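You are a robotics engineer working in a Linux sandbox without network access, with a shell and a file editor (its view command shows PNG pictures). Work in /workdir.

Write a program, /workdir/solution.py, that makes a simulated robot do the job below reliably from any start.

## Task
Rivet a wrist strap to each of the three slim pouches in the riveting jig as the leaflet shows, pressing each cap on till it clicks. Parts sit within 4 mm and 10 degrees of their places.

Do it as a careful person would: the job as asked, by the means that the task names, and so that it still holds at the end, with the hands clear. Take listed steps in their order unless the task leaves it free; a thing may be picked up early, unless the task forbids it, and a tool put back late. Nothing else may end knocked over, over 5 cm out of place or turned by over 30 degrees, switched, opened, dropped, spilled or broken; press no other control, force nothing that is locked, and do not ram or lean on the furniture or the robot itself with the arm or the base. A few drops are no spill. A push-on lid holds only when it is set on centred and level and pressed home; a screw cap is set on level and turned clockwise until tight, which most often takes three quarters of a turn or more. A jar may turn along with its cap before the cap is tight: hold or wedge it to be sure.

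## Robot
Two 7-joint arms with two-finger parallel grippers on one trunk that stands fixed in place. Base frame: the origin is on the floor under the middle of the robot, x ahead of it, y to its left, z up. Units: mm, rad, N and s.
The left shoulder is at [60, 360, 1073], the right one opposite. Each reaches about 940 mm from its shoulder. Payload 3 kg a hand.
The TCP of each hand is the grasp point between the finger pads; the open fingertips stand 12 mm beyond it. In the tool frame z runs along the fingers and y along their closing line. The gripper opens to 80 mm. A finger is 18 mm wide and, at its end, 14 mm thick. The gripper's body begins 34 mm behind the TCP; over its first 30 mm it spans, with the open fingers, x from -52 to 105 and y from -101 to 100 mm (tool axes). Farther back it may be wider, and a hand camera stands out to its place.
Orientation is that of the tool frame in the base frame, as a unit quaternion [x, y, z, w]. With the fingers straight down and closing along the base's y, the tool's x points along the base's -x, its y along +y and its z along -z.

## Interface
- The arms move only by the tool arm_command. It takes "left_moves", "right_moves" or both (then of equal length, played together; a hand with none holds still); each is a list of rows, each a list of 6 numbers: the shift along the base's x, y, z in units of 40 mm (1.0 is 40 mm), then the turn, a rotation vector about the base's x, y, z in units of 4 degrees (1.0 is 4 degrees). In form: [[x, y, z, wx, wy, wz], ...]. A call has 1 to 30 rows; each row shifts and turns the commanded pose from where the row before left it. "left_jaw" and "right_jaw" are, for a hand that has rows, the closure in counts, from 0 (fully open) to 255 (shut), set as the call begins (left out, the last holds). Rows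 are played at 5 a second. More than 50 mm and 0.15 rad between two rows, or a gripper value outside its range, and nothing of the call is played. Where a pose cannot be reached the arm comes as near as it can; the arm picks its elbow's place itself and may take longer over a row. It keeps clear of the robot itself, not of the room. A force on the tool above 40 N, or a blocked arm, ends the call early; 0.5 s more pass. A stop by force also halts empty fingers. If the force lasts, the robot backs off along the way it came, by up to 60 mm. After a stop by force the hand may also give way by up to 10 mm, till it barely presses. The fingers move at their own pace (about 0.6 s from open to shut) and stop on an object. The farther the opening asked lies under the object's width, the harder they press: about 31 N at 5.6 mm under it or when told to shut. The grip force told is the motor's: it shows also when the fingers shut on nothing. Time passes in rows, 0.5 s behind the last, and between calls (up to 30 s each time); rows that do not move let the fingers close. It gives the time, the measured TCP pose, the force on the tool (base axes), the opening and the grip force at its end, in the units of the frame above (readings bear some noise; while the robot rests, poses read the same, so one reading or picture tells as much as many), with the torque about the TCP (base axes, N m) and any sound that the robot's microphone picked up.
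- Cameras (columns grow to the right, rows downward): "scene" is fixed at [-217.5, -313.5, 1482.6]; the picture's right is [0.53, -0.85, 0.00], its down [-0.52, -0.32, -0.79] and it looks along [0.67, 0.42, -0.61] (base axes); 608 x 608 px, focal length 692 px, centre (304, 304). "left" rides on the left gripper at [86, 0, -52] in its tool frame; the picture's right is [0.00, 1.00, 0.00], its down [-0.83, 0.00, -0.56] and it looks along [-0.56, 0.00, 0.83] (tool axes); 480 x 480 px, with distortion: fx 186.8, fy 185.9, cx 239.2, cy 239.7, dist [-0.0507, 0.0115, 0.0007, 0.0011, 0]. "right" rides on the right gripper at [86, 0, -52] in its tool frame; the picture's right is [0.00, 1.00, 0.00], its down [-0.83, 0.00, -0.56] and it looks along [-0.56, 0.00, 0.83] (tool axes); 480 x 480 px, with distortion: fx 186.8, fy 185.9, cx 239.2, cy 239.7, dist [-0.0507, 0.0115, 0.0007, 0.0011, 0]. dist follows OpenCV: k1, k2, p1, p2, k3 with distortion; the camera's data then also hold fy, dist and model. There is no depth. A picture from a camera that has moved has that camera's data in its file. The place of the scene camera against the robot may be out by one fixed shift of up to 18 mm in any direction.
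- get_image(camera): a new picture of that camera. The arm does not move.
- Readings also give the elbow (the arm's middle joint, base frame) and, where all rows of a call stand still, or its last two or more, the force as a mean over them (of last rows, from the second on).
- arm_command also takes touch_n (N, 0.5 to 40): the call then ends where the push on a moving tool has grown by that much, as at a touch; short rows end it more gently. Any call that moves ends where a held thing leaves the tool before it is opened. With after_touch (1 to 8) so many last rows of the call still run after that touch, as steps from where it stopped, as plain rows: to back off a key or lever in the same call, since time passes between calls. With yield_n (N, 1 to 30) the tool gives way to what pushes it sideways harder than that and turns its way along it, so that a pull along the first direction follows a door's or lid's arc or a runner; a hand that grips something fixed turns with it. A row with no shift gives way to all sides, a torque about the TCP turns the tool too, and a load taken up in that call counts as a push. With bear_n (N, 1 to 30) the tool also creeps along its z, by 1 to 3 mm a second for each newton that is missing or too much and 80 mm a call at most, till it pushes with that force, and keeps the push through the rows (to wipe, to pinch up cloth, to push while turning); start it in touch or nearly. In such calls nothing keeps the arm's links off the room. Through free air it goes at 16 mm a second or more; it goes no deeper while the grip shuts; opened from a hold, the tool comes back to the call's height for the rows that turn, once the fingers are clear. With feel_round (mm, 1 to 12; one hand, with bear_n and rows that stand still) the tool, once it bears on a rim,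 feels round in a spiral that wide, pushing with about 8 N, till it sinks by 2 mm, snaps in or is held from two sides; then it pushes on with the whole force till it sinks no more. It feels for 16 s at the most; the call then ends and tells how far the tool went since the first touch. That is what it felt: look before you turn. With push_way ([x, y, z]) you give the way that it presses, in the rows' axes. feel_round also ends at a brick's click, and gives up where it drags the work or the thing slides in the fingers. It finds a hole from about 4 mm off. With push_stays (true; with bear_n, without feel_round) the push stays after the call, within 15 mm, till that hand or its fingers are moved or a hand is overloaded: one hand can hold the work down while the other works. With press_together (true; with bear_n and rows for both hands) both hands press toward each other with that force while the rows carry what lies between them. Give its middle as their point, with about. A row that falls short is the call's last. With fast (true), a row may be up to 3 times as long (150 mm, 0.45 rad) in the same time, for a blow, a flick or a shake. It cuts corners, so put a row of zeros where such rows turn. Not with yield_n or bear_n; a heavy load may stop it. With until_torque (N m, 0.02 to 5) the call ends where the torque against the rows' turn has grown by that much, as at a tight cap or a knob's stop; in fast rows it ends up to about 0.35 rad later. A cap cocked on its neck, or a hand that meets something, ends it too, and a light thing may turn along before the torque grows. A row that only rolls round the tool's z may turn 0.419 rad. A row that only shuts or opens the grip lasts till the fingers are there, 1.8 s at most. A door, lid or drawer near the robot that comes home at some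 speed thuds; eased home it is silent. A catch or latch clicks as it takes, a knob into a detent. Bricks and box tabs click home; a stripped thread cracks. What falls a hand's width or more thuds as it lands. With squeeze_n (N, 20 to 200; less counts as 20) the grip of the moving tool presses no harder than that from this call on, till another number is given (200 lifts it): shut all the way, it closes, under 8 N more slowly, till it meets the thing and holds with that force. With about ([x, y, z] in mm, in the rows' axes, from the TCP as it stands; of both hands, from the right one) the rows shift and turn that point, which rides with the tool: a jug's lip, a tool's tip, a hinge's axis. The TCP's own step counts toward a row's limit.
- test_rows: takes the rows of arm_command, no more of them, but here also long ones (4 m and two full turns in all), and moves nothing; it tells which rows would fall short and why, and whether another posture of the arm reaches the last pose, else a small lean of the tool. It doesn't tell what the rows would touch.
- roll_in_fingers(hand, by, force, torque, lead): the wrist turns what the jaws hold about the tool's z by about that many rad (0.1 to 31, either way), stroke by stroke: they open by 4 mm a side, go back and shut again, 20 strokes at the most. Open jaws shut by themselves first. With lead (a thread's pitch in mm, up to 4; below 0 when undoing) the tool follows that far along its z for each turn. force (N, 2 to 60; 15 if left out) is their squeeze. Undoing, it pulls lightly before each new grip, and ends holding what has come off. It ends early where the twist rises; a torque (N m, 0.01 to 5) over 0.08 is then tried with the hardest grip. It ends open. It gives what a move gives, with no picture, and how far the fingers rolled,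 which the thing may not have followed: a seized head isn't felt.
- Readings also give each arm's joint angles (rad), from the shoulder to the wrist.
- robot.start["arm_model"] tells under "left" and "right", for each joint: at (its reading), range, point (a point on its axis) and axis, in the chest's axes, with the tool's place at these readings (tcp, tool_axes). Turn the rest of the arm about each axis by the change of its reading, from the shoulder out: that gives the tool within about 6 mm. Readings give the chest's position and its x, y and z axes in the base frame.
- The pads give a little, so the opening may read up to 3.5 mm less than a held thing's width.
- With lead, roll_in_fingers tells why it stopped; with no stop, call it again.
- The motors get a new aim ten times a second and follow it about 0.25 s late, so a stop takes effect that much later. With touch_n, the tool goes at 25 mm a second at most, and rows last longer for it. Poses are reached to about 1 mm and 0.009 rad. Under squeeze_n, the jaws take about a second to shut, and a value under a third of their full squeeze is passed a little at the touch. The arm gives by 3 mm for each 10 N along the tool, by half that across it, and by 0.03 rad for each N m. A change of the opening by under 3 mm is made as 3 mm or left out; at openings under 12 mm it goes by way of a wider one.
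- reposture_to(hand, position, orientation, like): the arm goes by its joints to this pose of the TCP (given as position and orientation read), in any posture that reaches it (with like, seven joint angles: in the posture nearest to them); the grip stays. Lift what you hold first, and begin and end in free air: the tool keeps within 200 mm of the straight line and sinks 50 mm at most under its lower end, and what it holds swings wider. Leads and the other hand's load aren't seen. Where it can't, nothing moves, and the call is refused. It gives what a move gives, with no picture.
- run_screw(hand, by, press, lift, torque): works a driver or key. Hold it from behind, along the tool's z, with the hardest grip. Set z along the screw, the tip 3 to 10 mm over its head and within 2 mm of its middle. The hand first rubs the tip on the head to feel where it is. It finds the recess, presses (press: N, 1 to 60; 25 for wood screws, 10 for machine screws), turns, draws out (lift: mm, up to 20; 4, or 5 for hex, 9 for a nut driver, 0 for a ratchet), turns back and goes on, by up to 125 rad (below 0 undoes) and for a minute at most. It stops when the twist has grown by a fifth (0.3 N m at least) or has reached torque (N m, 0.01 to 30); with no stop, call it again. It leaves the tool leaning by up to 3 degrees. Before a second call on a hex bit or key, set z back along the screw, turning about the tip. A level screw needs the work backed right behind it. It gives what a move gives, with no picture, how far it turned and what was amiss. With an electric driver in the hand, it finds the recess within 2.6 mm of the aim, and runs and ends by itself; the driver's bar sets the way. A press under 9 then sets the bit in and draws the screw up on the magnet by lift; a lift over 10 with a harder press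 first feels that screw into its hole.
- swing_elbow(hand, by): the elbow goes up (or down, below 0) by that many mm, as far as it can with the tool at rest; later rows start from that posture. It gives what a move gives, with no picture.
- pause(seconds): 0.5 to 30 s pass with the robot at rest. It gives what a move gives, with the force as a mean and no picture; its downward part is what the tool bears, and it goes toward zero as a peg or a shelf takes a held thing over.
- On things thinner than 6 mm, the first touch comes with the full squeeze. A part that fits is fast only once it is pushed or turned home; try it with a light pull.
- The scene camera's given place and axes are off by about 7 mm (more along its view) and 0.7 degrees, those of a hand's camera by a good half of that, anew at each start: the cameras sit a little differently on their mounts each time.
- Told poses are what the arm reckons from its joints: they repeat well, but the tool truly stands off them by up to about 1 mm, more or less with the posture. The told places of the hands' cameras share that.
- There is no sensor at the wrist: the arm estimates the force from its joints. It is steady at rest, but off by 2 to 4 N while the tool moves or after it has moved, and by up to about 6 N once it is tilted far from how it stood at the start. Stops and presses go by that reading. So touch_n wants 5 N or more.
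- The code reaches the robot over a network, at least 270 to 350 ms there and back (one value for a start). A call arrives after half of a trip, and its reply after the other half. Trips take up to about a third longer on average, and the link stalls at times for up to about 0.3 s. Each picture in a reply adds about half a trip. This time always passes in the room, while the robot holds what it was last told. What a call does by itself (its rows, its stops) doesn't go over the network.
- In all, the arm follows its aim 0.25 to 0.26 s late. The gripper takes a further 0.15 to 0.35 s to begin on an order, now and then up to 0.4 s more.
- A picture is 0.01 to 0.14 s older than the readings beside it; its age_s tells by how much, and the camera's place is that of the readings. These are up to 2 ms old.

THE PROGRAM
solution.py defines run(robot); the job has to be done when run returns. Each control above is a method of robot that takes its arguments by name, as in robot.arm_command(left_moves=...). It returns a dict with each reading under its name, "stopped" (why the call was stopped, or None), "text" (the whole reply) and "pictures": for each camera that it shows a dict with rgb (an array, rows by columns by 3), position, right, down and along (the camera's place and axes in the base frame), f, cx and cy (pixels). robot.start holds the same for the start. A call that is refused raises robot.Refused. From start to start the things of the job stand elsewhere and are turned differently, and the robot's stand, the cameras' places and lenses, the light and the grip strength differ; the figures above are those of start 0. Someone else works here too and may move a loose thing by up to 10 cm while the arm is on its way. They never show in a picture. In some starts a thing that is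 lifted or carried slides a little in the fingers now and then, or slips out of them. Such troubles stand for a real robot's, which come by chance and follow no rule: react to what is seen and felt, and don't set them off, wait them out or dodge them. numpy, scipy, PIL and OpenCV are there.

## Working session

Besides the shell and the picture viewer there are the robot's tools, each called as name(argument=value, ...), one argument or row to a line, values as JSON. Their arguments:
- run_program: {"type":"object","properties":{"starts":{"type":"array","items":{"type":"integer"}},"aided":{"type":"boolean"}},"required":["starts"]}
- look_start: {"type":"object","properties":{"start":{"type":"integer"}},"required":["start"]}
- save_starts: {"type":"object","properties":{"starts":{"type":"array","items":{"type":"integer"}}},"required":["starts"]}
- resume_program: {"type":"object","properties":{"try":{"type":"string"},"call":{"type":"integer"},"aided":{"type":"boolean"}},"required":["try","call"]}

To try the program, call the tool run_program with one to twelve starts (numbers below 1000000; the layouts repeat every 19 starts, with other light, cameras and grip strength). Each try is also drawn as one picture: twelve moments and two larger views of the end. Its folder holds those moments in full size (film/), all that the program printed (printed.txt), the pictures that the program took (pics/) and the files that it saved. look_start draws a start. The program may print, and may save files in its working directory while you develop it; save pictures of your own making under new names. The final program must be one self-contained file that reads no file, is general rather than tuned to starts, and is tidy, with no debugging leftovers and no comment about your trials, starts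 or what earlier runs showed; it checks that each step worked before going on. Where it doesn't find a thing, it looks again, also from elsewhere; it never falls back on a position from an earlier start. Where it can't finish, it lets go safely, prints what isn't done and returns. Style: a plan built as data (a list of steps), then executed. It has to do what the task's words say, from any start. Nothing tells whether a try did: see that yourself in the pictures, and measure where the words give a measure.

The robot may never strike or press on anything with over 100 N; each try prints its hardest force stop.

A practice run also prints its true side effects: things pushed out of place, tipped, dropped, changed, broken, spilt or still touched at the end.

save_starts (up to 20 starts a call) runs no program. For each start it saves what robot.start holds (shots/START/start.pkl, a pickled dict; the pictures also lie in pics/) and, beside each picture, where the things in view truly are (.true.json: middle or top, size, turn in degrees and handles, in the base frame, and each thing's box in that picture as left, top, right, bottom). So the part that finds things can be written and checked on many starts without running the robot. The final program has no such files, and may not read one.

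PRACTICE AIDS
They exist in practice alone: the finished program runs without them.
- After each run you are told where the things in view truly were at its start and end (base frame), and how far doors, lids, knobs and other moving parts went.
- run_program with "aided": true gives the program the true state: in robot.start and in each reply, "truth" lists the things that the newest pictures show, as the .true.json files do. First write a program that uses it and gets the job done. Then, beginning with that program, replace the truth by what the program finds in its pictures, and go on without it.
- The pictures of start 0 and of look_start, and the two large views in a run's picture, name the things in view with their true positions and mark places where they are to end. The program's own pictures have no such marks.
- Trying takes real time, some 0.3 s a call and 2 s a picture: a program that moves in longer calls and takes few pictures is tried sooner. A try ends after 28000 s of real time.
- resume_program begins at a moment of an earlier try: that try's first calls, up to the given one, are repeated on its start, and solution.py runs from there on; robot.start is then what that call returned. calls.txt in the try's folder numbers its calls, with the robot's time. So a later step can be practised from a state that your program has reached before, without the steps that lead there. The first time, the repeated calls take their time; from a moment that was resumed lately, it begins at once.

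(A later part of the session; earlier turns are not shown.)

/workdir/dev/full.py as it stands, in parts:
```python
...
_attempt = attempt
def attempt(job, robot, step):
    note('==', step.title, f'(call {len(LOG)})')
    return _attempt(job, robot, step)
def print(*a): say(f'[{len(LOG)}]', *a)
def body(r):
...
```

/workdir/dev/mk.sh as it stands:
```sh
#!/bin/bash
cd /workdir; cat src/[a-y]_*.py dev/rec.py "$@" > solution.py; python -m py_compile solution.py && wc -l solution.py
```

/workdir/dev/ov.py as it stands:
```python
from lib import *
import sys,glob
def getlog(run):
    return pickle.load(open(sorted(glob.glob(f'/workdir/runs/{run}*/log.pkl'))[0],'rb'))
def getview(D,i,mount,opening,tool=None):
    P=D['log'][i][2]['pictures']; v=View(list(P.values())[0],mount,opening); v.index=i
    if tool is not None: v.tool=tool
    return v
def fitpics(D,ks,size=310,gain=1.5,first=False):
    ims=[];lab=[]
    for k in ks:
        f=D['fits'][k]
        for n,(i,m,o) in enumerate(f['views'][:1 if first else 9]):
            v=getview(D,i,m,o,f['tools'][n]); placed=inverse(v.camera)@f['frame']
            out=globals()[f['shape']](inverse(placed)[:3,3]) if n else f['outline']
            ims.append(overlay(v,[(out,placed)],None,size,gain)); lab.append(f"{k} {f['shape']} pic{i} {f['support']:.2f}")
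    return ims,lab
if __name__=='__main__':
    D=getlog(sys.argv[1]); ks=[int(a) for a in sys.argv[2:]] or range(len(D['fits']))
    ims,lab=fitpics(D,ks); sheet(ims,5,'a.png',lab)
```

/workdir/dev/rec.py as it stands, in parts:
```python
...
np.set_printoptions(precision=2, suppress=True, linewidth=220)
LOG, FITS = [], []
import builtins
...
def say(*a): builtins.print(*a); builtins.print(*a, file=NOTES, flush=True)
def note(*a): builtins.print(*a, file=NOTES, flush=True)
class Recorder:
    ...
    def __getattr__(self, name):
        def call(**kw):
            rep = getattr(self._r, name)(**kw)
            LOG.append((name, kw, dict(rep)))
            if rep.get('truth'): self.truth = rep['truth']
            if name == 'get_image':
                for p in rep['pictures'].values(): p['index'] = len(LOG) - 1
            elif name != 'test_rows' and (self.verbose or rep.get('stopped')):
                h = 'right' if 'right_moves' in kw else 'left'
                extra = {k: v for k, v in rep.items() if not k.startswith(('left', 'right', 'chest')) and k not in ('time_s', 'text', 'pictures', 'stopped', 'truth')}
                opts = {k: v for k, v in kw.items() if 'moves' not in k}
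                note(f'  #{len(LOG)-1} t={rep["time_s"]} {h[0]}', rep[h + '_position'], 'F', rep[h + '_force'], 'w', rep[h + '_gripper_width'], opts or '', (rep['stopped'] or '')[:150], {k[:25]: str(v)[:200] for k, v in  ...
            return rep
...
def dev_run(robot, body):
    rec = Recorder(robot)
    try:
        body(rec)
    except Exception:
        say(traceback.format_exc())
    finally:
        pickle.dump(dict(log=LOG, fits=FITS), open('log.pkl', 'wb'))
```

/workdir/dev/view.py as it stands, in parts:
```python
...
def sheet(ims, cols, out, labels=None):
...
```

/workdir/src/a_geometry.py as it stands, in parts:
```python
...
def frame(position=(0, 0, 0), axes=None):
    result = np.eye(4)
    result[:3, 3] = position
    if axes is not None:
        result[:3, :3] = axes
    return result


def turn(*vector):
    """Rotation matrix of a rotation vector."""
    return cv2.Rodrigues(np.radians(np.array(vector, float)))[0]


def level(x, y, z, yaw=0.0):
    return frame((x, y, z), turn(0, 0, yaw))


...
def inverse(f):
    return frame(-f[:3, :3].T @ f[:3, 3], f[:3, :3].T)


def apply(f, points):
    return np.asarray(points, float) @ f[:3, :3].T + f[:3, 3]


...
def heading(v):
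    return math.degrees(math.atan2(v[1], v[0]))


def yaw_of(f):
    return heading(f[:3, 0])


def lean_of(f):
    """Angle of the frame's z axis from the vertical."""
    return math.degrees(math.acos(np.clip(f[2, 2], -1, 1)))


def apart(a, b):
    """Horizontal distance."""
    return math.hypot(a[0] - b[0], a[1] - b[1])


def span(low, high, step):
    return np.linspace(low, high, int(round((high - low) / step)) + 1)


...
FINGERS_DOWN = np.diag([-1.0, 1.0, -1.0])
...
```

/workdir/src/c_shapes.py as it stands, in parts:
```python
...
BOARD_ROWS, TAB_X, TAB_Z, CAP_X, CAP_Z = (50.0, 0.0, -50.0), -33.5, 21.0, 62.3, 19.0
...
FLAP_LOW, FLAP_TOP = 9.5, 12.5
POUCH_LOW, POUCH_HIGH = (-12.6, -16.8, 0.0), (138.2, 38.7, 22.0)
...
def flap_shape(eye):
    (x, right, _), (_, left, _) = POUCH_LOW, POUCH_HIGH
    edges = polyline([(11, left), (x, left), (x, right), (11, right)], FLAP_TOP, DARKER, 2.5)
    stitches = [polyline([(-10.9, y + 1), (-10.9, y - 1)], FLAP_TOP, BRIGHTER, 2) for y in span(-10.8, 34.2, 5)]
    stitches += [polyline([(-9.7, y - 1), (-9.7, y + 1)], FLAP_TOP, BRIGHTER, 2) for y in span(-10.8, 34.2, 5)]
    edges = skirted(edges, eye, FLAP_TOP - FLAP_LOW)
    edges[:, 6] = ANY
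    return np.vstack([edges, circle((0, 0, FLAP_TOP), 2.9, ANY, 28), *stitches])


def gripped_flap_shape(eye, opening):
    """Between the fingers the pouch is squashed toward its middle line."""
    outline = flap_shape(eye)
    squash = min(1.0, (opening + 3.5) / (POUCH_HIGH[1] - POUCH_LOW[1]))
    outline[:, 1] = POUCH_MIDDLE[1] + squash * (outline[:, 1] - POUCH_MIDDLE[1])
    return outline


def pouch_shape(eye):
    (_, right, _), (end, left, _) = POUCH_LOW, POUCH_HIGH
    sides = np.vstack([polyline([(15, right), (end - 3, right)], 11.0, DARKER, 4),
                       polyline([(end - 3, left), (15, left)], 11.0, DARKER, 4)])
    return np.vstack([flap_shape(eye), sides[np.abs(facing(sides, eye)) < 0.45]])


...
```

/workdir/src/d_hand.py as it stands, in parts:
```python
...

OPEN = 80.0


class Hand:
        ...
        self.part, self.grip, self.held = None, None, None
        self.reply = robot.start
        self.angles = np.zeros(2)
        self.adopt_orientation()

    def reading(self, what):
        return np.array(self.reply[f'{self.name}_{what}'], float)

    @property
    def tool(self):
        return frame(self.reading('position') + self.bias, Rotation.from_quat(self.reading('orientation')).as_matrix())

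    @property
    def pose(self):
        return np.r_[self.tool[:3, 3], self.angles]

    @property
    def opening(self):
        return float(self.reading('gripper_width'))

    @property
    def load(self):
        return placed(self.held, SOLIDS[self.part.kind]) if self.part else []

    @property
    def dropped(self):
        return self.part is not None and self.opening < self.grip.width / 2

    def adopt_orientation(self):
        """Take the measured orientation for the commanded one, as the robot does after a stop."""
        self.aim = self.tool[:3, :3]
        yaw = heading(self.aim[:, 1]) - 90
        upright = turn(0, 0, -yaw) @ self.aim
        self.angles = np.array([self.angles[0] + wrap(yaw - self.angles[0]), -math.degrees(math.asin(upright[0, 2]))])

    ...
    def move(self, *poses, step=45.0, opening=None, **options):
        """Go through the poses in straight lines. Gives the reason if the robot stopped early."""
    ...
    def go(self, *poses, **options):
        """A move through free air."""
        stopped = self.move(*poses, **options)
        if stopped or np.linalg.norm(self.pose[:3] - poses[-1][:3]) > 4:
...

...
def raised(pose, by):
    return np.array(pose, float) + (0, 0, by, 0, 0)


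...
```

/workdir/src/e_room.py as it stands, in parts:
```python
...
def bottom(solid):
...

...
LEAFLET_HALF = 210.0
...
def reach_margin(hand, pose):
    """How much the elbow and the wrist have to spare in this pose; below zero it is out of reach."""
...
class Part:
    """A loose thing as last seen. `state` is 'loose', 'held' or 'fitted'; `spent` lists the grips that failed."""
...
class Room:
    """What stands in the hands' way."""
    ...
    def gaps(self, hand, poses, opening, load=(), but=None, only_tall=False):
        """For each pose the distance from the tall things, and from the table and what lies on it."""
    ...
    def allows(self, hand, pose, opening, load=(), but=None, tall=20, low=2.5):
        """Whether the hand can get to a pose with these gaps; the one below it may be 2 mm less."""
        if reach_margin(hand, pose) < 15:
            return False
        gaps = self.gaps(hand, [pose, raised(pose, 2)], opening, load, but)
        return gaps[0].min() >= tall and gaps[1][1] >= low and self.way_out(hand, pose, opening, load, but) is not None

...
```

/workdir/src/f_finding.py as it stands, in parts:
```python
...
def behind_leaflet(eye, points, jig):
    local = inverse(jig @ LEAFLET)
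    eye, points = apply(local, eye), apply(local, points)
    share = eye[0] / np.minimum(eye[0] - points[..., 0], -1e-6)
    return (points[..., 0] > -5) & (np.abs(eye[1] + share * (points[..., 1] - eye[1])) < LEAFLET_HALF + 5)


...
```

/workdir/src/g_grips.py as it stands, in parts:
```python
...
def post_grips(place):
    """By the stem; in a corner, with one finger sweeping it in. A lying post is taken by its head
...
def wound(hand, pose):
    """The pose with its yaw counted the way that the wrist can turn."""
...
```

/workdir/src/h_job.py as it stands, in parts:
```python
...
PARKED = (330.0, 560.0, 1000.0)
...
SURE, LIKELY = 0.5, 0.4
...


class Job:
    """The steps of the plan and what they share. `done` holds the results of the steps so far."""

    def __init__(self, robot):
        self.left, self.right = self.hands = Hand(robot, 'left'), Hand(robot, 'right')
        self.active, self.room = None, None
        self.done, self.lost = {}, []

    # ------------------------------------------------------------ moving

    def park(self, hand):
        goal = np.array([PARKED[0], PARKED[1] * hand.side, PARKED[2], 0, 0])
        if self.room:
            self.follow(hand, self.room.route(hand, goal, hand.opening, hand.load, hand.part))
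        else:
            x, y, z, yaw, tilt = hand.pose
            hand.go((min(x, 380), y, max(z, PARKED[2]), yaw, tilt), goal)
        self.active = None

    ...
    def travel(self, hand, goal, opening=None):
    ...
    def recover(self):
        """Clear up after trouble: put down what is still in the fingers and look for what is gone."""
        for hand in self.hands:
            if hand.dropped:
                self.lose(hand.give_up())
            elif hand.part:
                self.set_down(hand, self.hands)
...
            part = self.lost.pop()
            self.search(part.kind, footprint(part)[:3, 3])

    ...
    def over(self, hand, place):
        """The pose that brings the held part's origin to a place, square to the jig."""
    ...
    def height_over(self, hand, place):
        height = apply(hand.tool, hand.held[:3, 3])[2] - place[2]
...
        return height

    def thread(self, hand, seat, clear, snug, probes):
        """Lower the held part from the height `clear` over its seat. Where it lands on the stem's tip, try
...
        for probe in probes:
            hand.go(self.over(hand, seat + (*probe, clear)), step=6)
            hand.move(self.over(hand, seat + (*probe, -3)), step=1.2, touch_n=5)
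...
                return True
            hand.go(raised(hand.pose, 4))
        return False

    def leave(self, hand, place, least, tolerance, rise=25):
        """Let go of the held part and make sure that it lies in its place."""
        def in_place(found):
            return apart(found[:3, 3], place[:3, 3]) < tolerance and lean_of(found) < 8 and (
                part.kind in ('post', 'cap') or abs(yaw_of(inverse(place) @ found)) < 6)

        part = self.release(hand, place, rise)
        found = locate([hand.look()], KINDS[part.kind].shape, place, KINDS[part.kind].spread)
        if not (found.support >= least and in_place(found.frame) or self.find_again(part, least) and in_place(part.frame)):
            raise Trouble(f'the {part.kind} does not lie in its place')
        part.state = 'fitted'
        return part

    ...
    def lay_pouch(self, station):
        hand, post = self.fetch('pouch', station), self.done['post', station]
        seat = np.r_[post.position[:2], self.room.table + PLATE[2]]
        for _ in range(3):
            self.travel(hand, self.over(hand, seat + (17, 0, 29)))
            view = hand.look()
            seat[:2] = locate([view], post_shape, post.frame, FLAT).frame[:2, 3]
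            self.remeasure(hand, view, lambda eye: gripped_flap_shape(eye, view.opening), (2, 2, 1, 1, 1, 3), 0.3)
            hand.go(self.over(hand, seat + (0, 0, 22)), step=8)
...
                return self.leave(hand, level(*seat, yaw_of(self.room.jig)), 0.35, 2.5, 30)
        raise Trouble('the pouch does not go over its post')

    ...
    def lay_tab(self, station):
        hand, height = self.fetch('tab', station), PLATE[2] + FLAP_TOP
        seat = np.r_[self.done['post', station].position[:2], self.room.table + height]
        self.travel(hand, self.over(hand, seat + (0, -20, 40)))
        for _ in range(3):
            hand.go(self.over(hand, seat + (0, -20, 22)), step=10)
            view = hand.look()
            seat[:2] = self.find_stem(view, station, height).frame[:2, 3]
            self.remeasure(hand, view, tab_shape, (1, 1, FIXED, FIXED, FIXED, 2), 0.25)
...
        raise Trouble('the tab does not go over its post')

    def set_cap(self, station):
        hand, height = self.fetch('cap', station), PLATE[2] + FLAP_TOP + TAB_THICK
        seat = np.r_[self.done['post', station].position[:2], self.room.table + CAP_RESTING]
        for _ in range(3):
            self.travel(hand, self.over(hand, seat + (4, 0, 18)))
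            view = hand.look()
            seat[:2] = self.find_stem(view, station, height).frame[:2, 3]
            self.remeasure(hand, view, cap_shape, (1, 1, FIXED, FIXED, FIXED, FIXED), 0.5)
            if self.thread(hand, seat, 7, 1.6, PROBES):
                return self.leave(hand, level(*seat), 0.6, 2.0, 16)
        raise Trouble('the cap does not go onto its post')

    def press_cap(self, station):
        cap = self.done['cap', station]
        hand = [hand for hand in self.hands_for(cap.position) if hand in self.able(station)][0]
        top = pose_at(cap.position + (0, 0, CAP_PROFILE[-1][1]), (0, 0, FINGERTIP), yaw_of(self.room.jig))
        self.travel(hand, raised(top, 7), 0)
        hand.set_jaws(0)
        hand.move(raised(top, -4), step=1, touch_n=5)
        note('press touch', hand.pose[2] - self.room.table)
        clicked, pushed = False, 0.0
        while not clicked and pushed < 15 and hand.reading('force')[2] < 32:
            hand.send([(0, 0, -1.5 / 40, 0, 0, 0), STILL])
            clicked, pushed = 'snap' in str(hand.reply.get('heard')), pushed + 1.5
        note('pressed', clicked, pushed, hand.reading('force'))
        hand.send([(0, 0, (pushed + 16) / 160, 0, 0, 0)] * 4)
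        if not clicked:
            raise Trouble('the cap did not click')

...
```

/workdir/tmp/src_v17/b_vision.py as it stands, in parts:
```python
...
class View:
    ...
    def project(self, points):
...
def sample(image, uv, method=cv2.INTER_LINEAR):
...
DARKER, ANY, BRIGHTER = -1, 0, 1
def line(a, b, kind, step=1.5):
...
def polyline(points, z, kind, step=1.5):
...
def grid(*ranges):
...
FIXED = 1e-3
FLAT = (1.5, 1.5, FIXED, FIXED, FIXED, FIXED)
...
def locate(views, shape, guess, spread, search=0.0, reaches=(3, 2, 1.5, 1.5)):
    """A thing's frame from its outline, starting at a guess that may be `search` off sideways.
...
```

```bash
cd /workdir; cat > dev/t22.py <<'EOF'
from ov import *
for run in ('017','020_start45','020_start42','020_start53','020_start40'):
    D=getlog(run); n=0
    for k,f in enumerate(D['fits']):
        if f['shape']!='<lambda>': continue
        n+=1
        if n>5: break
        i,m,o=f['views'][0]; v=getview(D,i,m,o,f['tools'][0])
        res=[]
        for sq in span(0.80,0.92,0.01):
            def shape(eye):
                out=flap_shape(eye); out[:,1]*=sq; return out
            g=f['guess'].copy(); H=inverse(v.tool)@g; H[1,3]=-10.95*sq; g=v.tool@H
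            r=locate([v],shape,g,(2,1,1,0.3,1,1),3); res.append((r.support,sq,r))
        s,sq,r=max(res,key=lambda t:t[0]); H=inverse(v.tool)@r.frame
        print(run,k,'w',o,'squash',round(sq,2),'=',round(sq*55.5-o,1),'sup',round(s,2),'hole in tool',H[:3,3],'rot',Rotation.from_matrix(FINGERS_DOWN@H[:3,:3]).as_rotvec(degrees=True), ' '.join(f'{t[0]:.2f}'[1:] for t in res))
EOF
cd dev; python t22.py
```

```text
017 60 w 46.0 squash 0.87 = 2.3 sup 0.82 hole in tool [54.43 -8.77 16.13] rot [ 0.4   0.11 -0.69] .58 .66 .71 .68 .60 .66 .82 .82 .80 .75 .74 .60 .51
017 64 w 46.3 squash 0.84 = 0.3 sup 0.78 hole in tool [56.2  -8.65 15.27] rot [ 0.29  1.12 -0.43] .62 .72 .75 .77 .78 .57 .69 .76 .65 .64 .52 .39 .39
017 68 w 46.3 squash 0.87 = 2.0 sup 0.83 hole in tool [54.32 -8.59 16.61] rot [ 0.58  0.46 -0.66] .64 .67 .71 .77 .78 .62 .79 .83 .79 .67 .60 .56 .57
020_start45 70 w 45.2 squash 0.86 = 2.5 sup 0.74 hole in tool [54.11 -8.64 16.23] rot [ 0.08  0.53 -0.27] .65 .71 .72 .69 .65 .72 .74 .73 .63 .62 .49 .48 .45
020_start45 72 w 45.2 squash 0.86 = 2.5 sup 0.78 hole in tool [54.18 -8.66 16.21] rot [0.72 0.98 0.11] .64 .66 .76 .75 .68 .76 .78 .77 .74 .57 .59 .59 .53
020_start45 74 w 45.2 squash 0.88 = 3.6 sup 0.79 hole in tool [53.25 -8.87 17.48] rot [ 0.71 -0.49 -0.26] .62 .62 .63 .63 .70 .76 .78 .79 .79 .75 .74 .64 .57
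020_start45 85 w 45.2 squash 0.87 = 3.1 sup 0.77 hole in tool [53.56 -9.81 17.75] rot [ 0.18 -0.55  0.66] .66 .70 .72 .74 .66 .67 .72 .77 .60 .58 .60 .55 .48
020_start45 87 w 45.2 squash 0.88 = 3.6 sup 0.8 hole in tool [53.25 -9.83 18.41] rot [ 0.33 -0.7   0.64] .71 .70 .68 .76 .74 .70 .73 .79 .80 .68 .61 .61 .65
020_start42 58 w 46.0 squash 0.83 = 0.1 sup 0.79 hole in tool [55.91 -9.91 15.16] rot [0.34 1.39 0.64] .70 .74 .76 .79 .79 .78 .69 .68 .69 .55 .50 .56 .50
020_start42 62 w 46.0 squash 0.83 = 0.1 sup 0.81 hole in tool [ 55.23 -10.19  14.65] rot [0.23 1.49 0.87] .71 .71 .77 .81 .72 .69 .68 .68 .69 .77 .54 .49 .45
020_start42 64 w 46.0 squash 0.91 = 4.5 sup 0.83 hole in tool [ 51.94 -10.4   17.91] rot [-0.09 -1.74  0.58] .52 .67 .66 .64 .51 .56 .56 .63 .78 .67 .80 .83 .77
020_start42 66 w 45.8 squash 0.92 = 5.3 sup 0.81 hole in tool [ 51.2  -10.18  16.38] rot [ 1.35 -1.49  0.97] .66 .67 .67 .65 .64 .64 .62 .65 .65 .68 .76 .78 .81
020_start42 73 w 45.8 squash 0.84 = 0.8 sup 0.78 hole in tool [ 55.46 -10.21  15.2 ] rot [-0.15  1.34  0.82] .71 .67 .74 .73 .78 .72 .71 .69 .61 .58 .46 .56 .39
020_start53 59 w 46.2 squash 0.84 = 0.4 sup 0.81 hole in tool [55.85 -8.52 14.74] rot [ 0.35  1.21 -0.66] .76 .79 .75 .78 .81 .77 .71 .69 .55 .49 .49 .56 .55
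020_start53 63 w 46.2 squash 0.84 = 0.4 sup 0.84 hole in tool [55.06 -9.65 15.32] rot [0.38 1.33 0.47] .67 .77 .75 .77 .84 .79 .72 .64 .61 .67 .68 .65 .62
020_start53 65 w 46.2 squash 0.84 = 0.4 sup 0.89 hole in tool [55.5  -9.64 14.94] rot [0.84 3.32 0.71] .82 .82 .84 .86 .89 .78 .73 .67 .74 .74 .70 .70 .68
020_start40 58 w 46.0 squash 0.82 = -0.5 sup 0.84 hole in tool [56.7  -7.03 14.11] rot [ 0.15  1.47 -2.35] .77 .82 .84 .80 .78 .69 .68 .66 .55 .50 .59 .57 .57
020_start40 62 w 45.6 squash 0.82 = -0.1 sup 0.8 hole in tool [55.58 -9.   14.32] rot [-0.21  1.47 -0.32] .78 .74 .80 .79 .71 .67 .66 .68 .57 .55 .69 .57 .58
```

```bash
cd /workdir; cat > dev/t23.py <<'EOF'
from ov import *
ims=[]
for run,k in (('020_start45',70),('020_start42',58),('017',60),('020_start53',65)):
    D=getlog(run); f=D['fits'][k]
    i,m,o=f['views'][0]; v=getview(D,i,m,o,f['tools'][0])
    H=inverse(v.tool)@f['guess']; print(run,o,H[:3,3],yaw_of(f['guess']), v.tool[:3,3])
    # rectify on the flap's top plane, in the tool-aligned frame centred on the middle line
    base=v.tool@frame((H[0,3],0,H[2,3]),FINGERS_DOWN)
    xs=np.arange(-16,16,1/16); ys=np.arange(-32,32,1/16)
    P=apply(base,np.stack([*np.meshgrid(xs,ys,indexing='ij'),np.full((len(xs),len(ys)),FLAP_TOP)],-1))
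    im=np.clip(sample(v.rgb,v.project(P),cv2.INTER_CUBIC)*2.2,0,255).astype(np.uint8)[:]
    im=np.ascontiguousarray(im)
    for y in range(-30,31,5): cv2.line(im,((y+32)*16,0),((y+32)*16,25),(255,255,0),1); cv2.line(im,((y+32)*16,240),((y+32)*16,270),(255,255,0),1); cv2.putText(im,str(y),((y+32)*16+2,20),0,.45,(255,255,0))
    for x in range(-15,16,5): cv2.line(im,(0,(x+16)*16),(40,(x+16)*16),(255,255,0),1); cv2.putText(im,str(x),(2,(x+16)*16-2),0,.45,(255,255,0))
    ims.append(im[:420])
cv2.imwrite('/workdir/tmp/a.png',cv2.resize(np.vstack([np.hstack(ims[:2]),np.hstack(ims[2:])]),None,fx=.8,fy=.8,interpolation=cv2.INTER_AREA)[...,::-1])
EOF
cd dev; python t23.py
```

```text
020_start45 45.2 [ 54.46 -11.1   15.01] 0.17499836926346252 [541.5  171.92 793.99]
020_start42 46.0 [ 55.4  -11.02  16.47] 0.1792578387547526 [491.67 170.59 795.05]
017 46.0 [ 54.91 -10.3   15.26] 0.2371486675321887 [491.18 370.64 795.15]
020_start53 46.2 [ 55.34 -10.83  15.24] 0.5148202965972467 [491.52 175.21 794.15]
```

View /workdir/tmp/a.png

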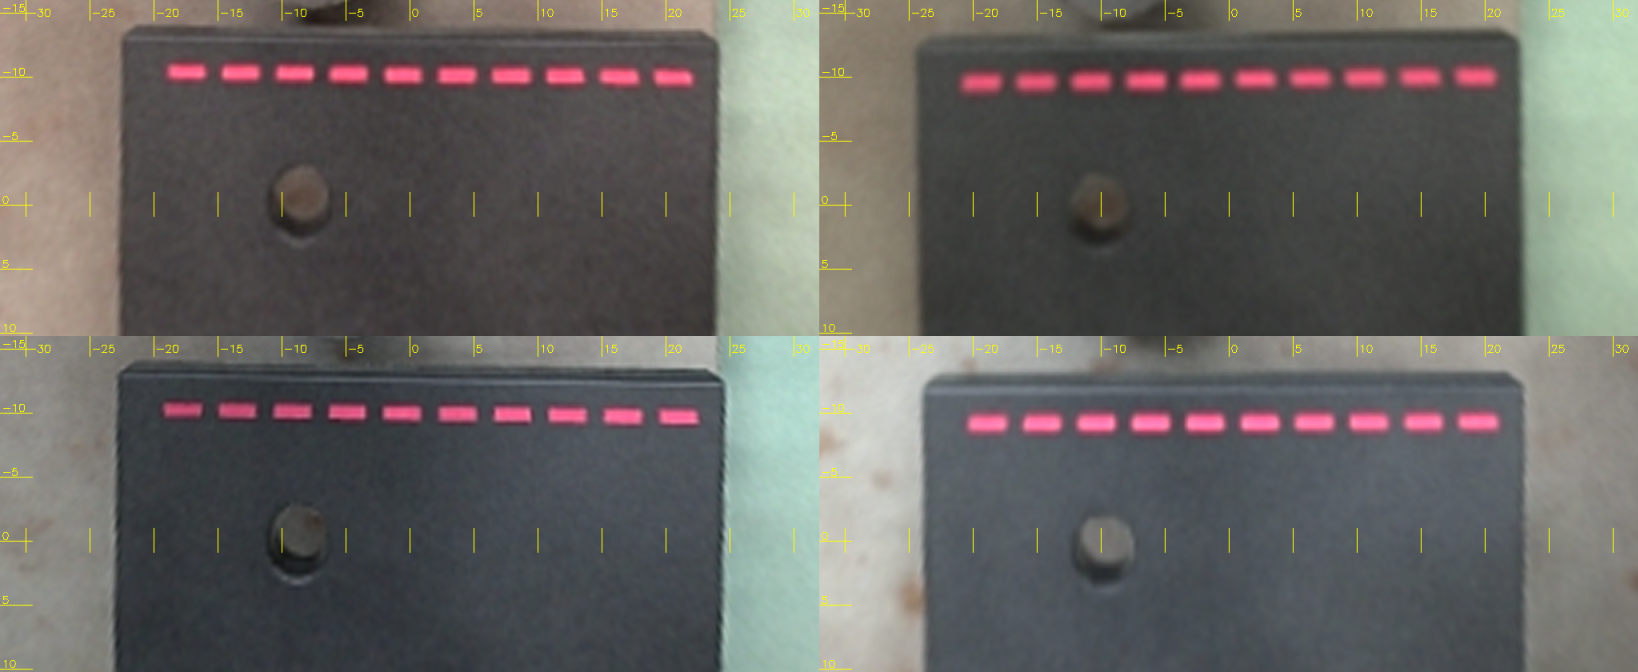

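```bash
cd /workdir; cat > dev/t24.py <<'EOF'
from ov import *
D0=getlog('020_start45'); f=D0['fits'][70]; i,m,o=f['views'][0]
def tool(r,h='left'): return frame(r[h+'_position'],Rotation.from_quat(r[h+'_orientation']).as_matrix())
def hole(v,H,o):
    sq=(o+1.2)/55.5
    def shape(eye):
        out=flap_shape(eye); out[:,1]*=sq; return out
    H=H.copy(); H[1,3]=-10.95*sq
    r=locate([v],shape,v.tool@H,(2,1,FIXED,FIXED,FIXED,1.5),3); return inverse(v.tool)@r.frame, r.support
D=getlog('021'); post=D0['fits'][69]['frame']
H0=inverse(f['tools'][0])@f['guess']
for k,e in enumerate(D['log']):
    if e[0]=='get_image':
        v=getview(D,k,m,o); Hh,s=hole(v,H0,o); p=locate([v],post_shape,post,FLAT); a=locate([v],anvil_shape,level(*post[:2,3],759.55),FLAT)
        bias=v.tool[:3,3]-D['log'][k-1][2]['left_position']
        print(k,'hole',Hh[:3,3],round(s,2),'post',p.frame[:3,3],'anvil',a.frame[:3,3],'bias',bias, 'rot', Rotation.from_matrix(v.tool[:3,:3].T@tool(D['log'][k-1][2])[:3,:3]).as_rotvec(degrees=True))
P=[]
for k,e in enumerate(D['log']):
    if e[1].get('touch_n'):
        T=tool(e[2]); q=apply(inverse(T),np.r_[post[:2,3]-bias[:2],T[2,3]-5]); P.append((q[0],q[1],T[2,3]<772))
for q in sorted(P,key=lambda q:q[1]):
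    if abs(q[0]-54.3)<1.8 and abs(q[1]+9.4)<2: print('%.1f %.1f %s'%(q[0],q[1],'IN' if q[2] else ''),end=' | ')
EOF
cd dev; python t24.py
```

```text
1 hole [54.58 -8.53 15.02] 0.61 post [469.77 160.74 756.74] anvil [469.6  161.26 759.55] bias [-0.1   0.46  0.59] rot [-0.04  0.11  0.06]
93 hole [54.38 -9.05 15.01] 0.59 post [469.35 161.01 756.74] anvil [469.7  161.38 759.55] bias [-0.21  0.64  0.05] rot [-0.02  0.1  -0.07]
56.0 -11.3  | 55.3 -11.1  | 53.5 -11.0  | 54.0 -10.6  | 53.3 -10.4  | 54.0 -10.0  | 54.3 -9.8 IN | 53.3 -9.6 IN | 55.4 -9.6  | 54.3 -9.4 IN | 54.0 -9.1 IN | 53.3 -9.1  | 53.4 -8.4  | 55.8 -8.3  | 54.8 -7.8  | 55.3 -7.7  | 52.5 -7.6  | 
```

```bash
cd /workdir; python - <<'EOF'
import pickle
D=pickle.load(open('/workdir/runs/020_start40/log.pkl','rb'))
print(D['log'][104][1]['left_moves'][0],len(D['log'][104][1]['left_moves']))
print(D['log'][104][2]['text'][:1500])
print(D['log'][103][2]['left_position'],D['log'][103][2]['left_joint angles'])
print({k:v for k,v in D['log'][0][2]['arm_model']['left'].items()} if isinstance(D['log'][0][2]['arm_model']['left'],dict) else 0)
EOF
grep -h "^grip tab" runs/020_start40/notes.txt | head -1
```

```text
[-0.3118775469120406, -0.9604821054298762, -0.009996308733470727, 0.0, 0.0, 0.524727461732662] 8
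time_s: 226.1
left_position: [414.1, -109.2, 793.4]
left_orientation: [-0.086, 0.996, 0.002, -0.001]
left_force: [-0.4, -0.4, -0.5]
left_moment: [0.05, -0.11, -0.01]
left_gripper_width: 31.5
left_grip_force: 0.1
left_joint angles: [2.859, -1.723, -1.644, 1.95, -1.737, 1.562, 1.845]
left_elbow: [382.2, 367.9, 1018.9]
left hand out of reach, approached as far as the arm can: row 5 (row 5: joint 1, 2 at its end (1 is at the shoulder); short by 10.0 mm and 0.0 rad)
right_position: [330.0, -561.1, 999.6]
right_orientation: [-0.008, 1.0, 0.004, 0.003]
right_force: [-0.3, 0.0, 0.0]
right_moment: [0.05, -0.06, 0.0]
right_gripper_width: 22.4
right_grip_force: 0.1
right_joint angles: [-0.065, -0.675, -0.607, 2.803, -0.435, 0.969, -0.319]
right_elbow: [-87.1, -397.9, 1362.2]
left joints allow a turn about the tool's z of: [5.411, -0.175]
chest position: [-0.1, -0.1, 1073.0]
chest axes: [[1.0, 0.0, 0.0], [0.0, 1.0, -0.0001], [0.0, 0.0001, 1.0]]
grip tab [ 374.62 -232.74  761.4 ] left Grip(pose=array([ 373.66, -233.01,  774.  ,   15.55,    0.  ]), opening=32, width=20.8, grade=0)Traceback (most recent call last):
  File "<stdin>", line 5, in <module>
KeyError: 'left_position'
```

```bash
cd /workdir; cat > dev/t25.py <<'EOF'
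from ov import *
import matplotlib; matplotlib.use('Agg'); import matplotlib.pyplot as plt
runs=sys.argv[1:]
fig,ax=plt.subplots(len(runs),2,figsize=(16,2.4*len(runs)))
for r,a in zip(runs,ax):
    D=getlog(r)
    for h,b in zip(('left','right'),a):
        L=[(k,e[2]) for k,e in enumerate(D['log']) if h+'_elbow' in e[2]]
        k=[l[0] for l in L]; q=np.array([l[1][h+'_joint angles'] for l in L]); e=np.array([l[1][h+'_elbow'] for l in L])
        for j in (0,1,2,4,6): b.plot(k,q[:,j],label=f'q{j+1}')
        b.plot(k,(e[:,2]-1073)/100,'k',label='elbow z/100'); b.set_title(r+h,fontsize=8); b.grid()
ax[0,0].legend(fontsize=7); plt.tight_layout(); plt.savefig('/workdir/tmp/a.png',dpi=90)
print([j['range'] for j in D['log'][0][2]['arm_model']['left']['joints']] if 'joints' in D['log'][0][2]['arm_model']['left'] else D['log'][0][2]['arm_model']['left'])
EOF
cd dev; python t25.py 020_start40 020_start42 020_start53 017 2>&1 | tail -3 | cut -c1-900
```

```text
    import matplotlib; matplotlib.use('Agg'); import matplotlib.pyplot as plt
    ^^^^^^^^^^^^^^^^^
ModuleNotFoundError: No module named 'matplotlib'
```

```bash
cd /workdir; cat > dev/t25.py <<'EOF'
from ov import *
D=getlog(sys.argv[1]); h=sys.argv[2]; last=None
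for k,e in enumerate(D['log']):
    if h+'_elbow' in e[2]:
        q=np.array(e[2][h+'_joint angles']); p=np.array(e[2][h+'_position'])
        if last is None or np.abs(q-last).max()>0.45: print(k,p.round(),q.round(1),np.array(e[2][h+'_elbow']).round()); last=q
if len(sys.argv)>3: print(str(D['log'][0][2]['arm_model']['left'])[:1200])
EOF
cd dev; python t25.py 020_start40 left 1
```

```text
0 [ 531.   16. 1023.] [ 0.5  0.2  0.1  2.  -0.   1.   0.6] [ 167.  288. 1373.]
1 [ 330.  559. 1000.] [-0.  -0.7 -0.6  2.8 -0.5  1.  -0.3] [ -92.  403. 1359.]
3 [ 380.  166. 1001.] [ 0.5 -0.4  0.   2.7  0.   0.9  0.5] [   9.  388. 1394.]
5 [466.  65. 888.] [ 0.6  0.2  0.1  2.4 -0.   0.6  0.6] [ 172.  284. 1370.]
7 [465.  60. 788.] [ 0.5  0.5  0.1  2.2 -0.1  0.7  0.1] [ 251.  246. 1312.]
9 [430.  78. 798.] [ 0.7  0.3 -0.1  2.5  0.1  0.3  1.1] [ 198.  243. 1345.]
11 [440. 326. 968.] [ 0.4 -0.4 -0.4  2.7 -0.2  0.8  0.2] [  35.  405. 1396.]
15 [440. 344. 837.] [ 0.5  0.1 -0.4  2.8  0.1  0.3 -0. ] [ 156.  348. 1385.]
17 [501. 510. 837.] [ 0.2  0.3 -0.5  2.5  0.3  0.4 -0.6] [ 215.  366. 1360.]
21 [329. 561. 999.] [-0.1 -0.7 -0.6  2.8 -0.4  1.  -0.3] [ -88.  397. 1362.]
34 [ 332. -345.  858.] [ 1.2  0.9 -0.1  1.2  0.1  1.   1.2] [ 161.   78. 1202.]
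36 [ 330.  560. 1000.] [ 0.2 -0.9 -0.9  2.8 -0.7  1.1 -0.1] [-124.  469. 1320.]
48 [445. 172. 895.] [ 1.2 -0.  -0.7  2.6 -0.1  0.5 -0. ] [ 130.  334. 1391.]
49 [ 328. -216.  792.] [ 1.4  0.7 -0.3  1.9  0.3  0.6 -0.1] [ 125.  103. 1263.]
54 [424. 160. 797.] [ 1.2  0.3 -0.6  2.6  0.6  0.3  0.1] [ 162.  223. 1351.]
61 [ 331.  560. 1000.] [ 0.3 -0.9 -0.9  2.8 -0.8  1.2  0. ] [-133.  492. 1301.]
76 [375. 342. 792.] [ 2.2 -0.2 -2.4  2.9 -1.   0.2 -2.5] [ 179.  434. 1368.]
78 [375. 342. 754.] [ 2.2 -0.5 -2.5  2.7 -1.5  0.3 -2.1] [ 216.  492. 1328.]
81 [481. 185. 793.] [ 2.5 -0.6 -2.3  2.4 -1.   0.5  0.8] [ 271.  433. 1311.]
86 [476. 169. 764.] [ 2.5 -0.7 -2.3  2.4 -1.2  0.6  1.3] [ 299.  450. 1276.]
90 [422. 510. 792.] [ 1.6 -0.5 -2.2  2.6 -1.1  0.5  0.3] [ 128.  553. 1328.]
95 [490.  94. 795.] [ 2.7 -0.7 -2.2  2.3 -1.1  0.7  1.3] [ 311.  417. 1274.]
104 [ 414. -109.  793.] [ 2.9 -1.7 -1.6  2.  -1.7  1.6  1.8] [ 382.  368. 1019.]
116 [ 330.  560. 1000.] [ 0.6 -1.4 -1.1  2.7 -1.1  1.6  0.2] [-144.  603. 1151.]
{'at': [0.52168, 0.15115, 0.11362, 2.00346, -0.02094, 0.98855, 0.64542], 'range': [[-2.86234, 2.86234], [-1.72788, 1.72788], [-2.86234, 2.86234], [0.10472, 3.03687], [-2.86234, 2.86234], [-0.57596, 3.12414], [-3.64774, 2.07694]], 'point': [[60.0, 360.0, 0.0], [60.0, 360.0, 0.0], [101.3, 336.3, 312.4], [166.9, 287.8, 300.0], [460.3, 69.0, 157.5], [460.3, 69.0, 157.5], [530.6, 16.2, 50.5]], 'axis': [[0.0, 0.0, -1.0], [0.4983, 0.867, 0.0], [-0.1306, 0.0751, -0.9886], [0.5923, 0.8056, -0.0171], [-0.667, 0.5021, 0.5504], [0.6016, 0.7988, 0.0004], [0.0004, -0.0007, 1.0]], 'slides': [False, False, False, False, False, False, False], 'tcp': [530.5, 16.2, -49.5], 'tool_axes': [[-1.0, 0.0, 0.0004], [0.0, 1.0, 0.0007], [-0.0004, 0.0007, -1.0]]}
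```

```bash
cd /workdir; cat > dev/t26.py <<'EOF'
from ov import *
D=getlog('020_start40')
F=D['fits']
board=[f for f in F if f['shape']=='board_shape'][0]['frame']
post=[f for f in F if f['shape']=='post_shape' and apart(f['frame'][:3,3],(443.99,-167.68))<0.05][0]['frame']
room=Room(level(465.3,65.3,740.4)); room.board=board
for y in BOARD_ROWS: room.parts+=[Part('cap',room.board@level(CAP_X,y,CAP_Z)),Part('tab',room.board@level(TAB_X,y,TAB_Z))]
p=Part('post',post); room.parts.append(p)
class FH:
    def __init__(s,name):
        s.name=name; s.side=1 if name=='left' else -1; s.shoulder=np.array([60.,360*s.side,1073]); s.pose=np.array([330,560*s.side,1000,0,0.])
print(apply(inverse(board),apply(post,[(0,0,0),(0,0,15)])),heading(post[:3,2]),lean_of(post),bottom(p.solid))
for h in (FH('left'),FH('right')):
    for g in list(post_grips(post))[:8]:
        pose=wound(h,g.pose); print(h.name,pose.round(),g.grade,round(reach_margin(h,pose)),room.gaps(h,[raised(pose,2)],g.opening,(),p))
ims,lab=fitpics(D,[k for k,f in enumerate(F) if f['frame'] is post]); 
v=getview(D,*[f for f in F if f['frame'] is post][0]['views'][0]); sheet(ims+[Image.fromarray(v.rgb.astype(np.uint8)).resize((310,310))],4,'a.png',lab+[''])
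EOF
cd dev; python t26.py; grep -n "def sheet" -A12 view.py | head -20
```

```text
[[ 50.78  94.08   6.19]
 [ 51.   108.26   1.3 ]] 104.6527790873822 108.99967634980517 739.8053695051697
left [ 443. -163.  756. -255.   45.] 1 -14 (array([50.27]), array([-27.16]))
left [ 443. -164.  756.  -75.  -28.] 1 185 (array([51.35]), array([-3.05]))
left [ 440. -154.  753. -255.    0.] 2 -6 (array([46.57]), array([2.41]))
left [ 440. -154.  753.  -75.    0.] 2 132 (array([46.57]), array([2.41]))
left [ 440. -154.  753. -245.    0.] 2 24 (array([49.14]), array([2.41]))
left [ 440. -154.  753.  -65.    0.] 2 132 (array([49.14]), array([2.41]))
left [ 440. -154.  753. -265.    0.] 2 -36 (array([48.41]), array([2.41]))
left [ 440. -154.  753.  -85.    0.] 2 132 (array([48.41]), array([2.41]))
right [ 443. -163.  756.  105.   45.] 1 213 (array([50.27]), array([2.37]))
right [ 443. -164.  756.  -75.  -28.] 1 -16 (array([51.35]), array([-3.05]))
right [ 440. -154.  753.  105.    0.] 2 148 (array([46.57]), array([2.41]))
right [ 440. -154.  753.  -75.    0.] 2 19 (array([46.57]), array([2.41]))
right [ 440. -154.  753.  115.    0.] 2 148 (array([49.14]), array([2.41]))
right [ 440. -154.  753.  -65.    0.] 2 49 (array([49.14]), array([2.41]))
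right [ 440. -154.  753.   95.    0.] 2 148 (array([48.41]), array([2.41]))
right [ 440. -154.  753.  -85.    0.] 2 -11 (array([48.41]), array([2.41]))
8:def sheet(ims, cols, out, labels=None):
9-    ims=[Image.fromarray(i) if isinstance(i,np.ndarray) else i for i in ims]
10-    w=max(i.size[0] for i in ims); h=max(i.size[1] for i in ims)
11-    W=Image.new('RGB',(w*cols,h*((len(ims)+cols-1)//cols)))
12-    d=ImageDraw.Draw(W)
13-    for k,i in enumerate(ims):
14-        W.paste(i,((k%cols)*w,(k//cols)*h))
15-        if labels: d.text(((k%cols)*w+3,(k//cols)*h+3),str(labels[k]),fill=(255,255,0))
16-    W.save('/workdir/tmp/'+out)
17-def crop(rgb,box,s,gain=1.):
18-    im=Image.fromarray(np.clip(rgb*gain,0,255).astype(np.uint8)).crop(box)
19-    return im.resize((int(im.size[0]*s),int(im.size[1]*s)),Image.BICUBIC)
20-def grid(rgb,box,s,gain=1.,step=5,marks=None,lines=None):
```

View /workdir/tmp/a.png

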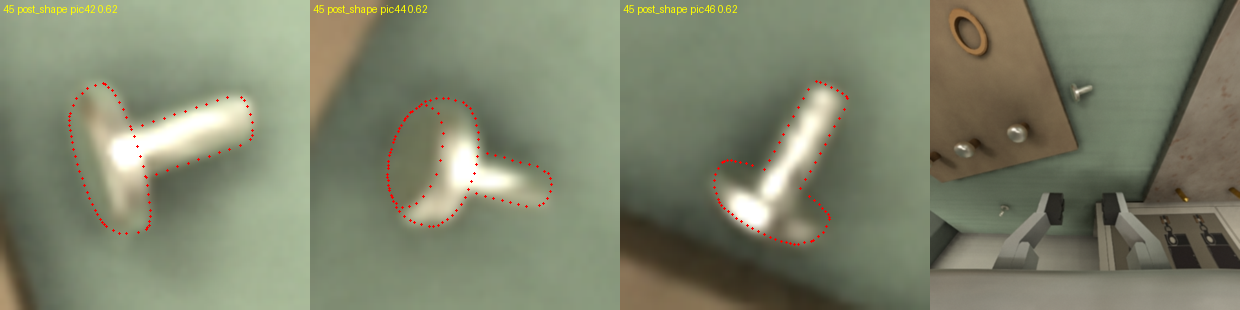

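```bash
cd /workdir; cat > dev/ed.py <<'EOF'
def sub(path, a, b):
    path='/workdir/src/'+path
    s=open(path).read(); assert s.count(a)==1, (path,a,s.count(a)); open(path,'w').write(s.replace(a,b))
def between(path, a, b, new):
    path='/workdir/src/'+path
    s=open(path).read(); i=s.index(a); j=s.index(b,i+1) if b else len(s); open(path,'w').write(s[:i]+new+s[j:])
EOF
cd dev; python - <<'EOF'
from ed import *
sub('c_shapes.py',"polyline([(-10.9, y + 1), (-10.9, y - 1)], FLAP_TOP, BRIGHTER, 2) for y in span(-10.8, 34.2, 5)","polyline([(-10.5, y + 1), (-10.5, y - 1)], FLAP_TOP, BRIGHTER, 2) for y in span(-10.6, 34.4, 5)")
sub('c_shapes.py',"polyline([(-9.7, y - 1), (-9.7, y + 1)], FLAP_TOP, BRIGHTER, 2) for y in span(-10.8, 34.2, 5)","polyline([(-9.4, y - 1), (-9.4, y + 1)], FLAP_TOP, BRIGHTER, 2) for y in span(-10.6, 34.4, 5)")
between('c_shapes.py','def gripped_flap_shape','def pouch_shape','''def gripped_flap_shape(eye, opening):
    """Between the fingers the pouch is squashed to their opening."""
    outline = flap_shape(eye)
    outline[:, 1] *= min(1.0, (opening + 1.2) / (POUCH_HIGH[1] - POUCH_LOW[1]))
    return outline


''')
sub('f_finding.py',"""    return (points[..., 0] > -5) & (np.abs(eye[1] + share * (points[..., 1] - eye[1])) < LEAFLET_HALF + 5)""",
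"""    crossing = eye[1] + share * (points[..., 1] - eye[1])
    return (points[..., 0] > -5) & (np.minimum(np.abs(crossing), np.abs(points[..., 1]) - 3) < LEAFLET_HALF + 5)""")
sub('e_room.py',"the one below it may be 2 mm less","the one below it may be 3 mm less")
sub('e_room.py',"[pose, raised(pose, 2)]","[pose, raised(pose, 3)]")
sub('h_job.py',"PROBES = ((0, 0), (-0.4, 0), (0.5, 0.8), (0.5, -0.8), (-1.1, 0.5), (-1.1, -0.7))","PROBES = [turn(0, 0, 137.5 * k) @ (0.5 * math.sqrt(k), 0, 0) for k in range(10)]")
between('h_job.py','    def thread(','    def leave(','''    def thread(self, hand, seat, tip, snug):
        """Lower the held part over a stem, whose tip it would meet at this height over its seat. Where
        it lands on the tip, try again close by. Tells whether it came down to within `snug` of the seat."""
        hand.go(self.over(hand, seat + (0, 0, tip + 8)), step=8)
        for probe in PROBES:
            hand.go(self.over(hand, seat + probe + (0, 0, tip + 3)), step=2)
            hand.move(self.over(hand, seat + probe - (0, 0, 3)), step=1.2, touch_n=5)
            if snug <= self.height_over(hand, seat) < tip - 5:
                hand.move(raised(hand.pose, -tip / 2), step=1, touch_n=7)
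            if self.height_over(hand, seat) < snug:
                return True
            hand.go(raised(hand.pose, tip + 3 - self.height_over(hand, seat)), step=5)
        hand.go(raised(hand.pose, 8), step=5)
        return False

''')
sub('h_job.py',"""(2, 2, 1, 1, 1, 3), 0.3)
            hand.go(self.over(hand, seat + (0, 0, 22)), step=8)
            if self.thread(hand, seat, 18, 2, PROBES[:2]):""","""(2, 1, 0.7, FIXED, 1, 1.5), 0.3)
            if self.thread(hand, seat + (0.3, 0.5, 0), 12.5, 2):""")
sub('h_job.py',"""            if self.thread(hand, seat, 14, 2.5, PROBES):
                return self.leave(hand, level(*seat, yaw_of(self.room.jig)), 0.2, 2.5)
            hand.go(self.over(hand, seat + (0, 0, 22)), step=6)
""","""            if self.thread(hand, seat, 9.5, 2.5):
                return self.leave(hand, level(*seat, yaw_of(self.room.jig)), 0.2, 2.5)
""")
sub('h_job.py',"self.thread(hand, seat, 7, 1.6, PROBES)","self.thread(hand, seat, 3.8, 1.8)")
sub('h_job.py',"pushed < 15 and","pushed < 24 and")
sub('h_job.py',"""        note('height', hand.part.kind, round(height, 1), 'off', apply(hand.tool, hand.held[:3, 3])[:2] - place[:2])
""","""        note('height', hand.part.kind, round(height, 1), 'off', apply(hand.tool, hand.held[:3, 3])[:2] - place[:2], hand.name)
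""")
sub('h_job.py',"""        while self.lost:
""","""            if hand.twisted:
                self.travel(hand, parked(hand))
                hand.untwist()
        while self.lost:
""")
sub('h_job.py',"""        goal = np.array([PARKED[0], PARKED[1] * hand.side, PARKED[2], 0, 0])
""","""        goal = parked(hand)
""")
sub('h_job.py','''

class Job:''','''

def parked(hand):
    return np.array([PARKED[0], PARKED[1] * hand.side, PARKED[2], 0, 0])


class Job:''')
sub('d_hand.py',"OPEN = 80.0\n","OPEN = 80.0\nEASY_POSTURE = [-0.64, -0.6, 0.0, 2.8, 0.0, 0.9, -0.64]\n")
sub('d_hand.py',"""    def adopt_orientation(self):""","""    @property
    def twisted(self):
        \"\"\"Whether the upper arm has rolled so far that its joints may run into their ends.\"\"\"
        return abs(self.reading('joint angles')[2]) > 1.3

    def untwist(self):
        here = {what: self.reading(what).tolist() for what in ('position', 'orientation')}
        self.reply = self.robot.reposture_to(hand=self.name, like=EASY_POSTURE, **here)
        self.adopt_orientation()

    def adopt_orientation(self):""")
EOF
cd ..; python - <<'EOF'
s=open('dev/rec.py').read()
s=s.replace("h = 'right' if 'right_moves' in kw else 'left'","h = kw.get('hand') or ('right' if 'right_moves' in kw else 'left')")
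s=s.replace("dict(log=LOG, fits=FITS)","dict(log=LOG, fits=FITS, rooms=ROOMS)").replace("LOG, FITS = [], []","LOG, FITS, ROOMS = [], [], []")
open('dev/rec.py','w').write(s)
s=open('dev/full.py').read()
s=s.replace("""    return _attempt(job, robot, step)
""","""    if job.room: ROOMS.append(dict(call=len(LOG), jig=job.room.jig, board=job.room.board, parts=[(p.kind, p.frame, p.state) for p in job.room.parts], hands=[(h.pose, h.mount, h.offset, h.bias) for h in job.hands]))
    return _attempt(job, robot, step)
""")
s=s.replace("def print(*a): say(f'[{len(LOG)}]', *a)","""_last = [None]
def print(*a):
    (note if a == _last[0] else say)(f'[{len(LOG)}]', *[str(x)[:230] for x in a]); _last[0] = a""")
open('dev/full.py','w').write(s)
EOF
dev/mk.sh dev/full.py
```

```text
1695 solution.py
```

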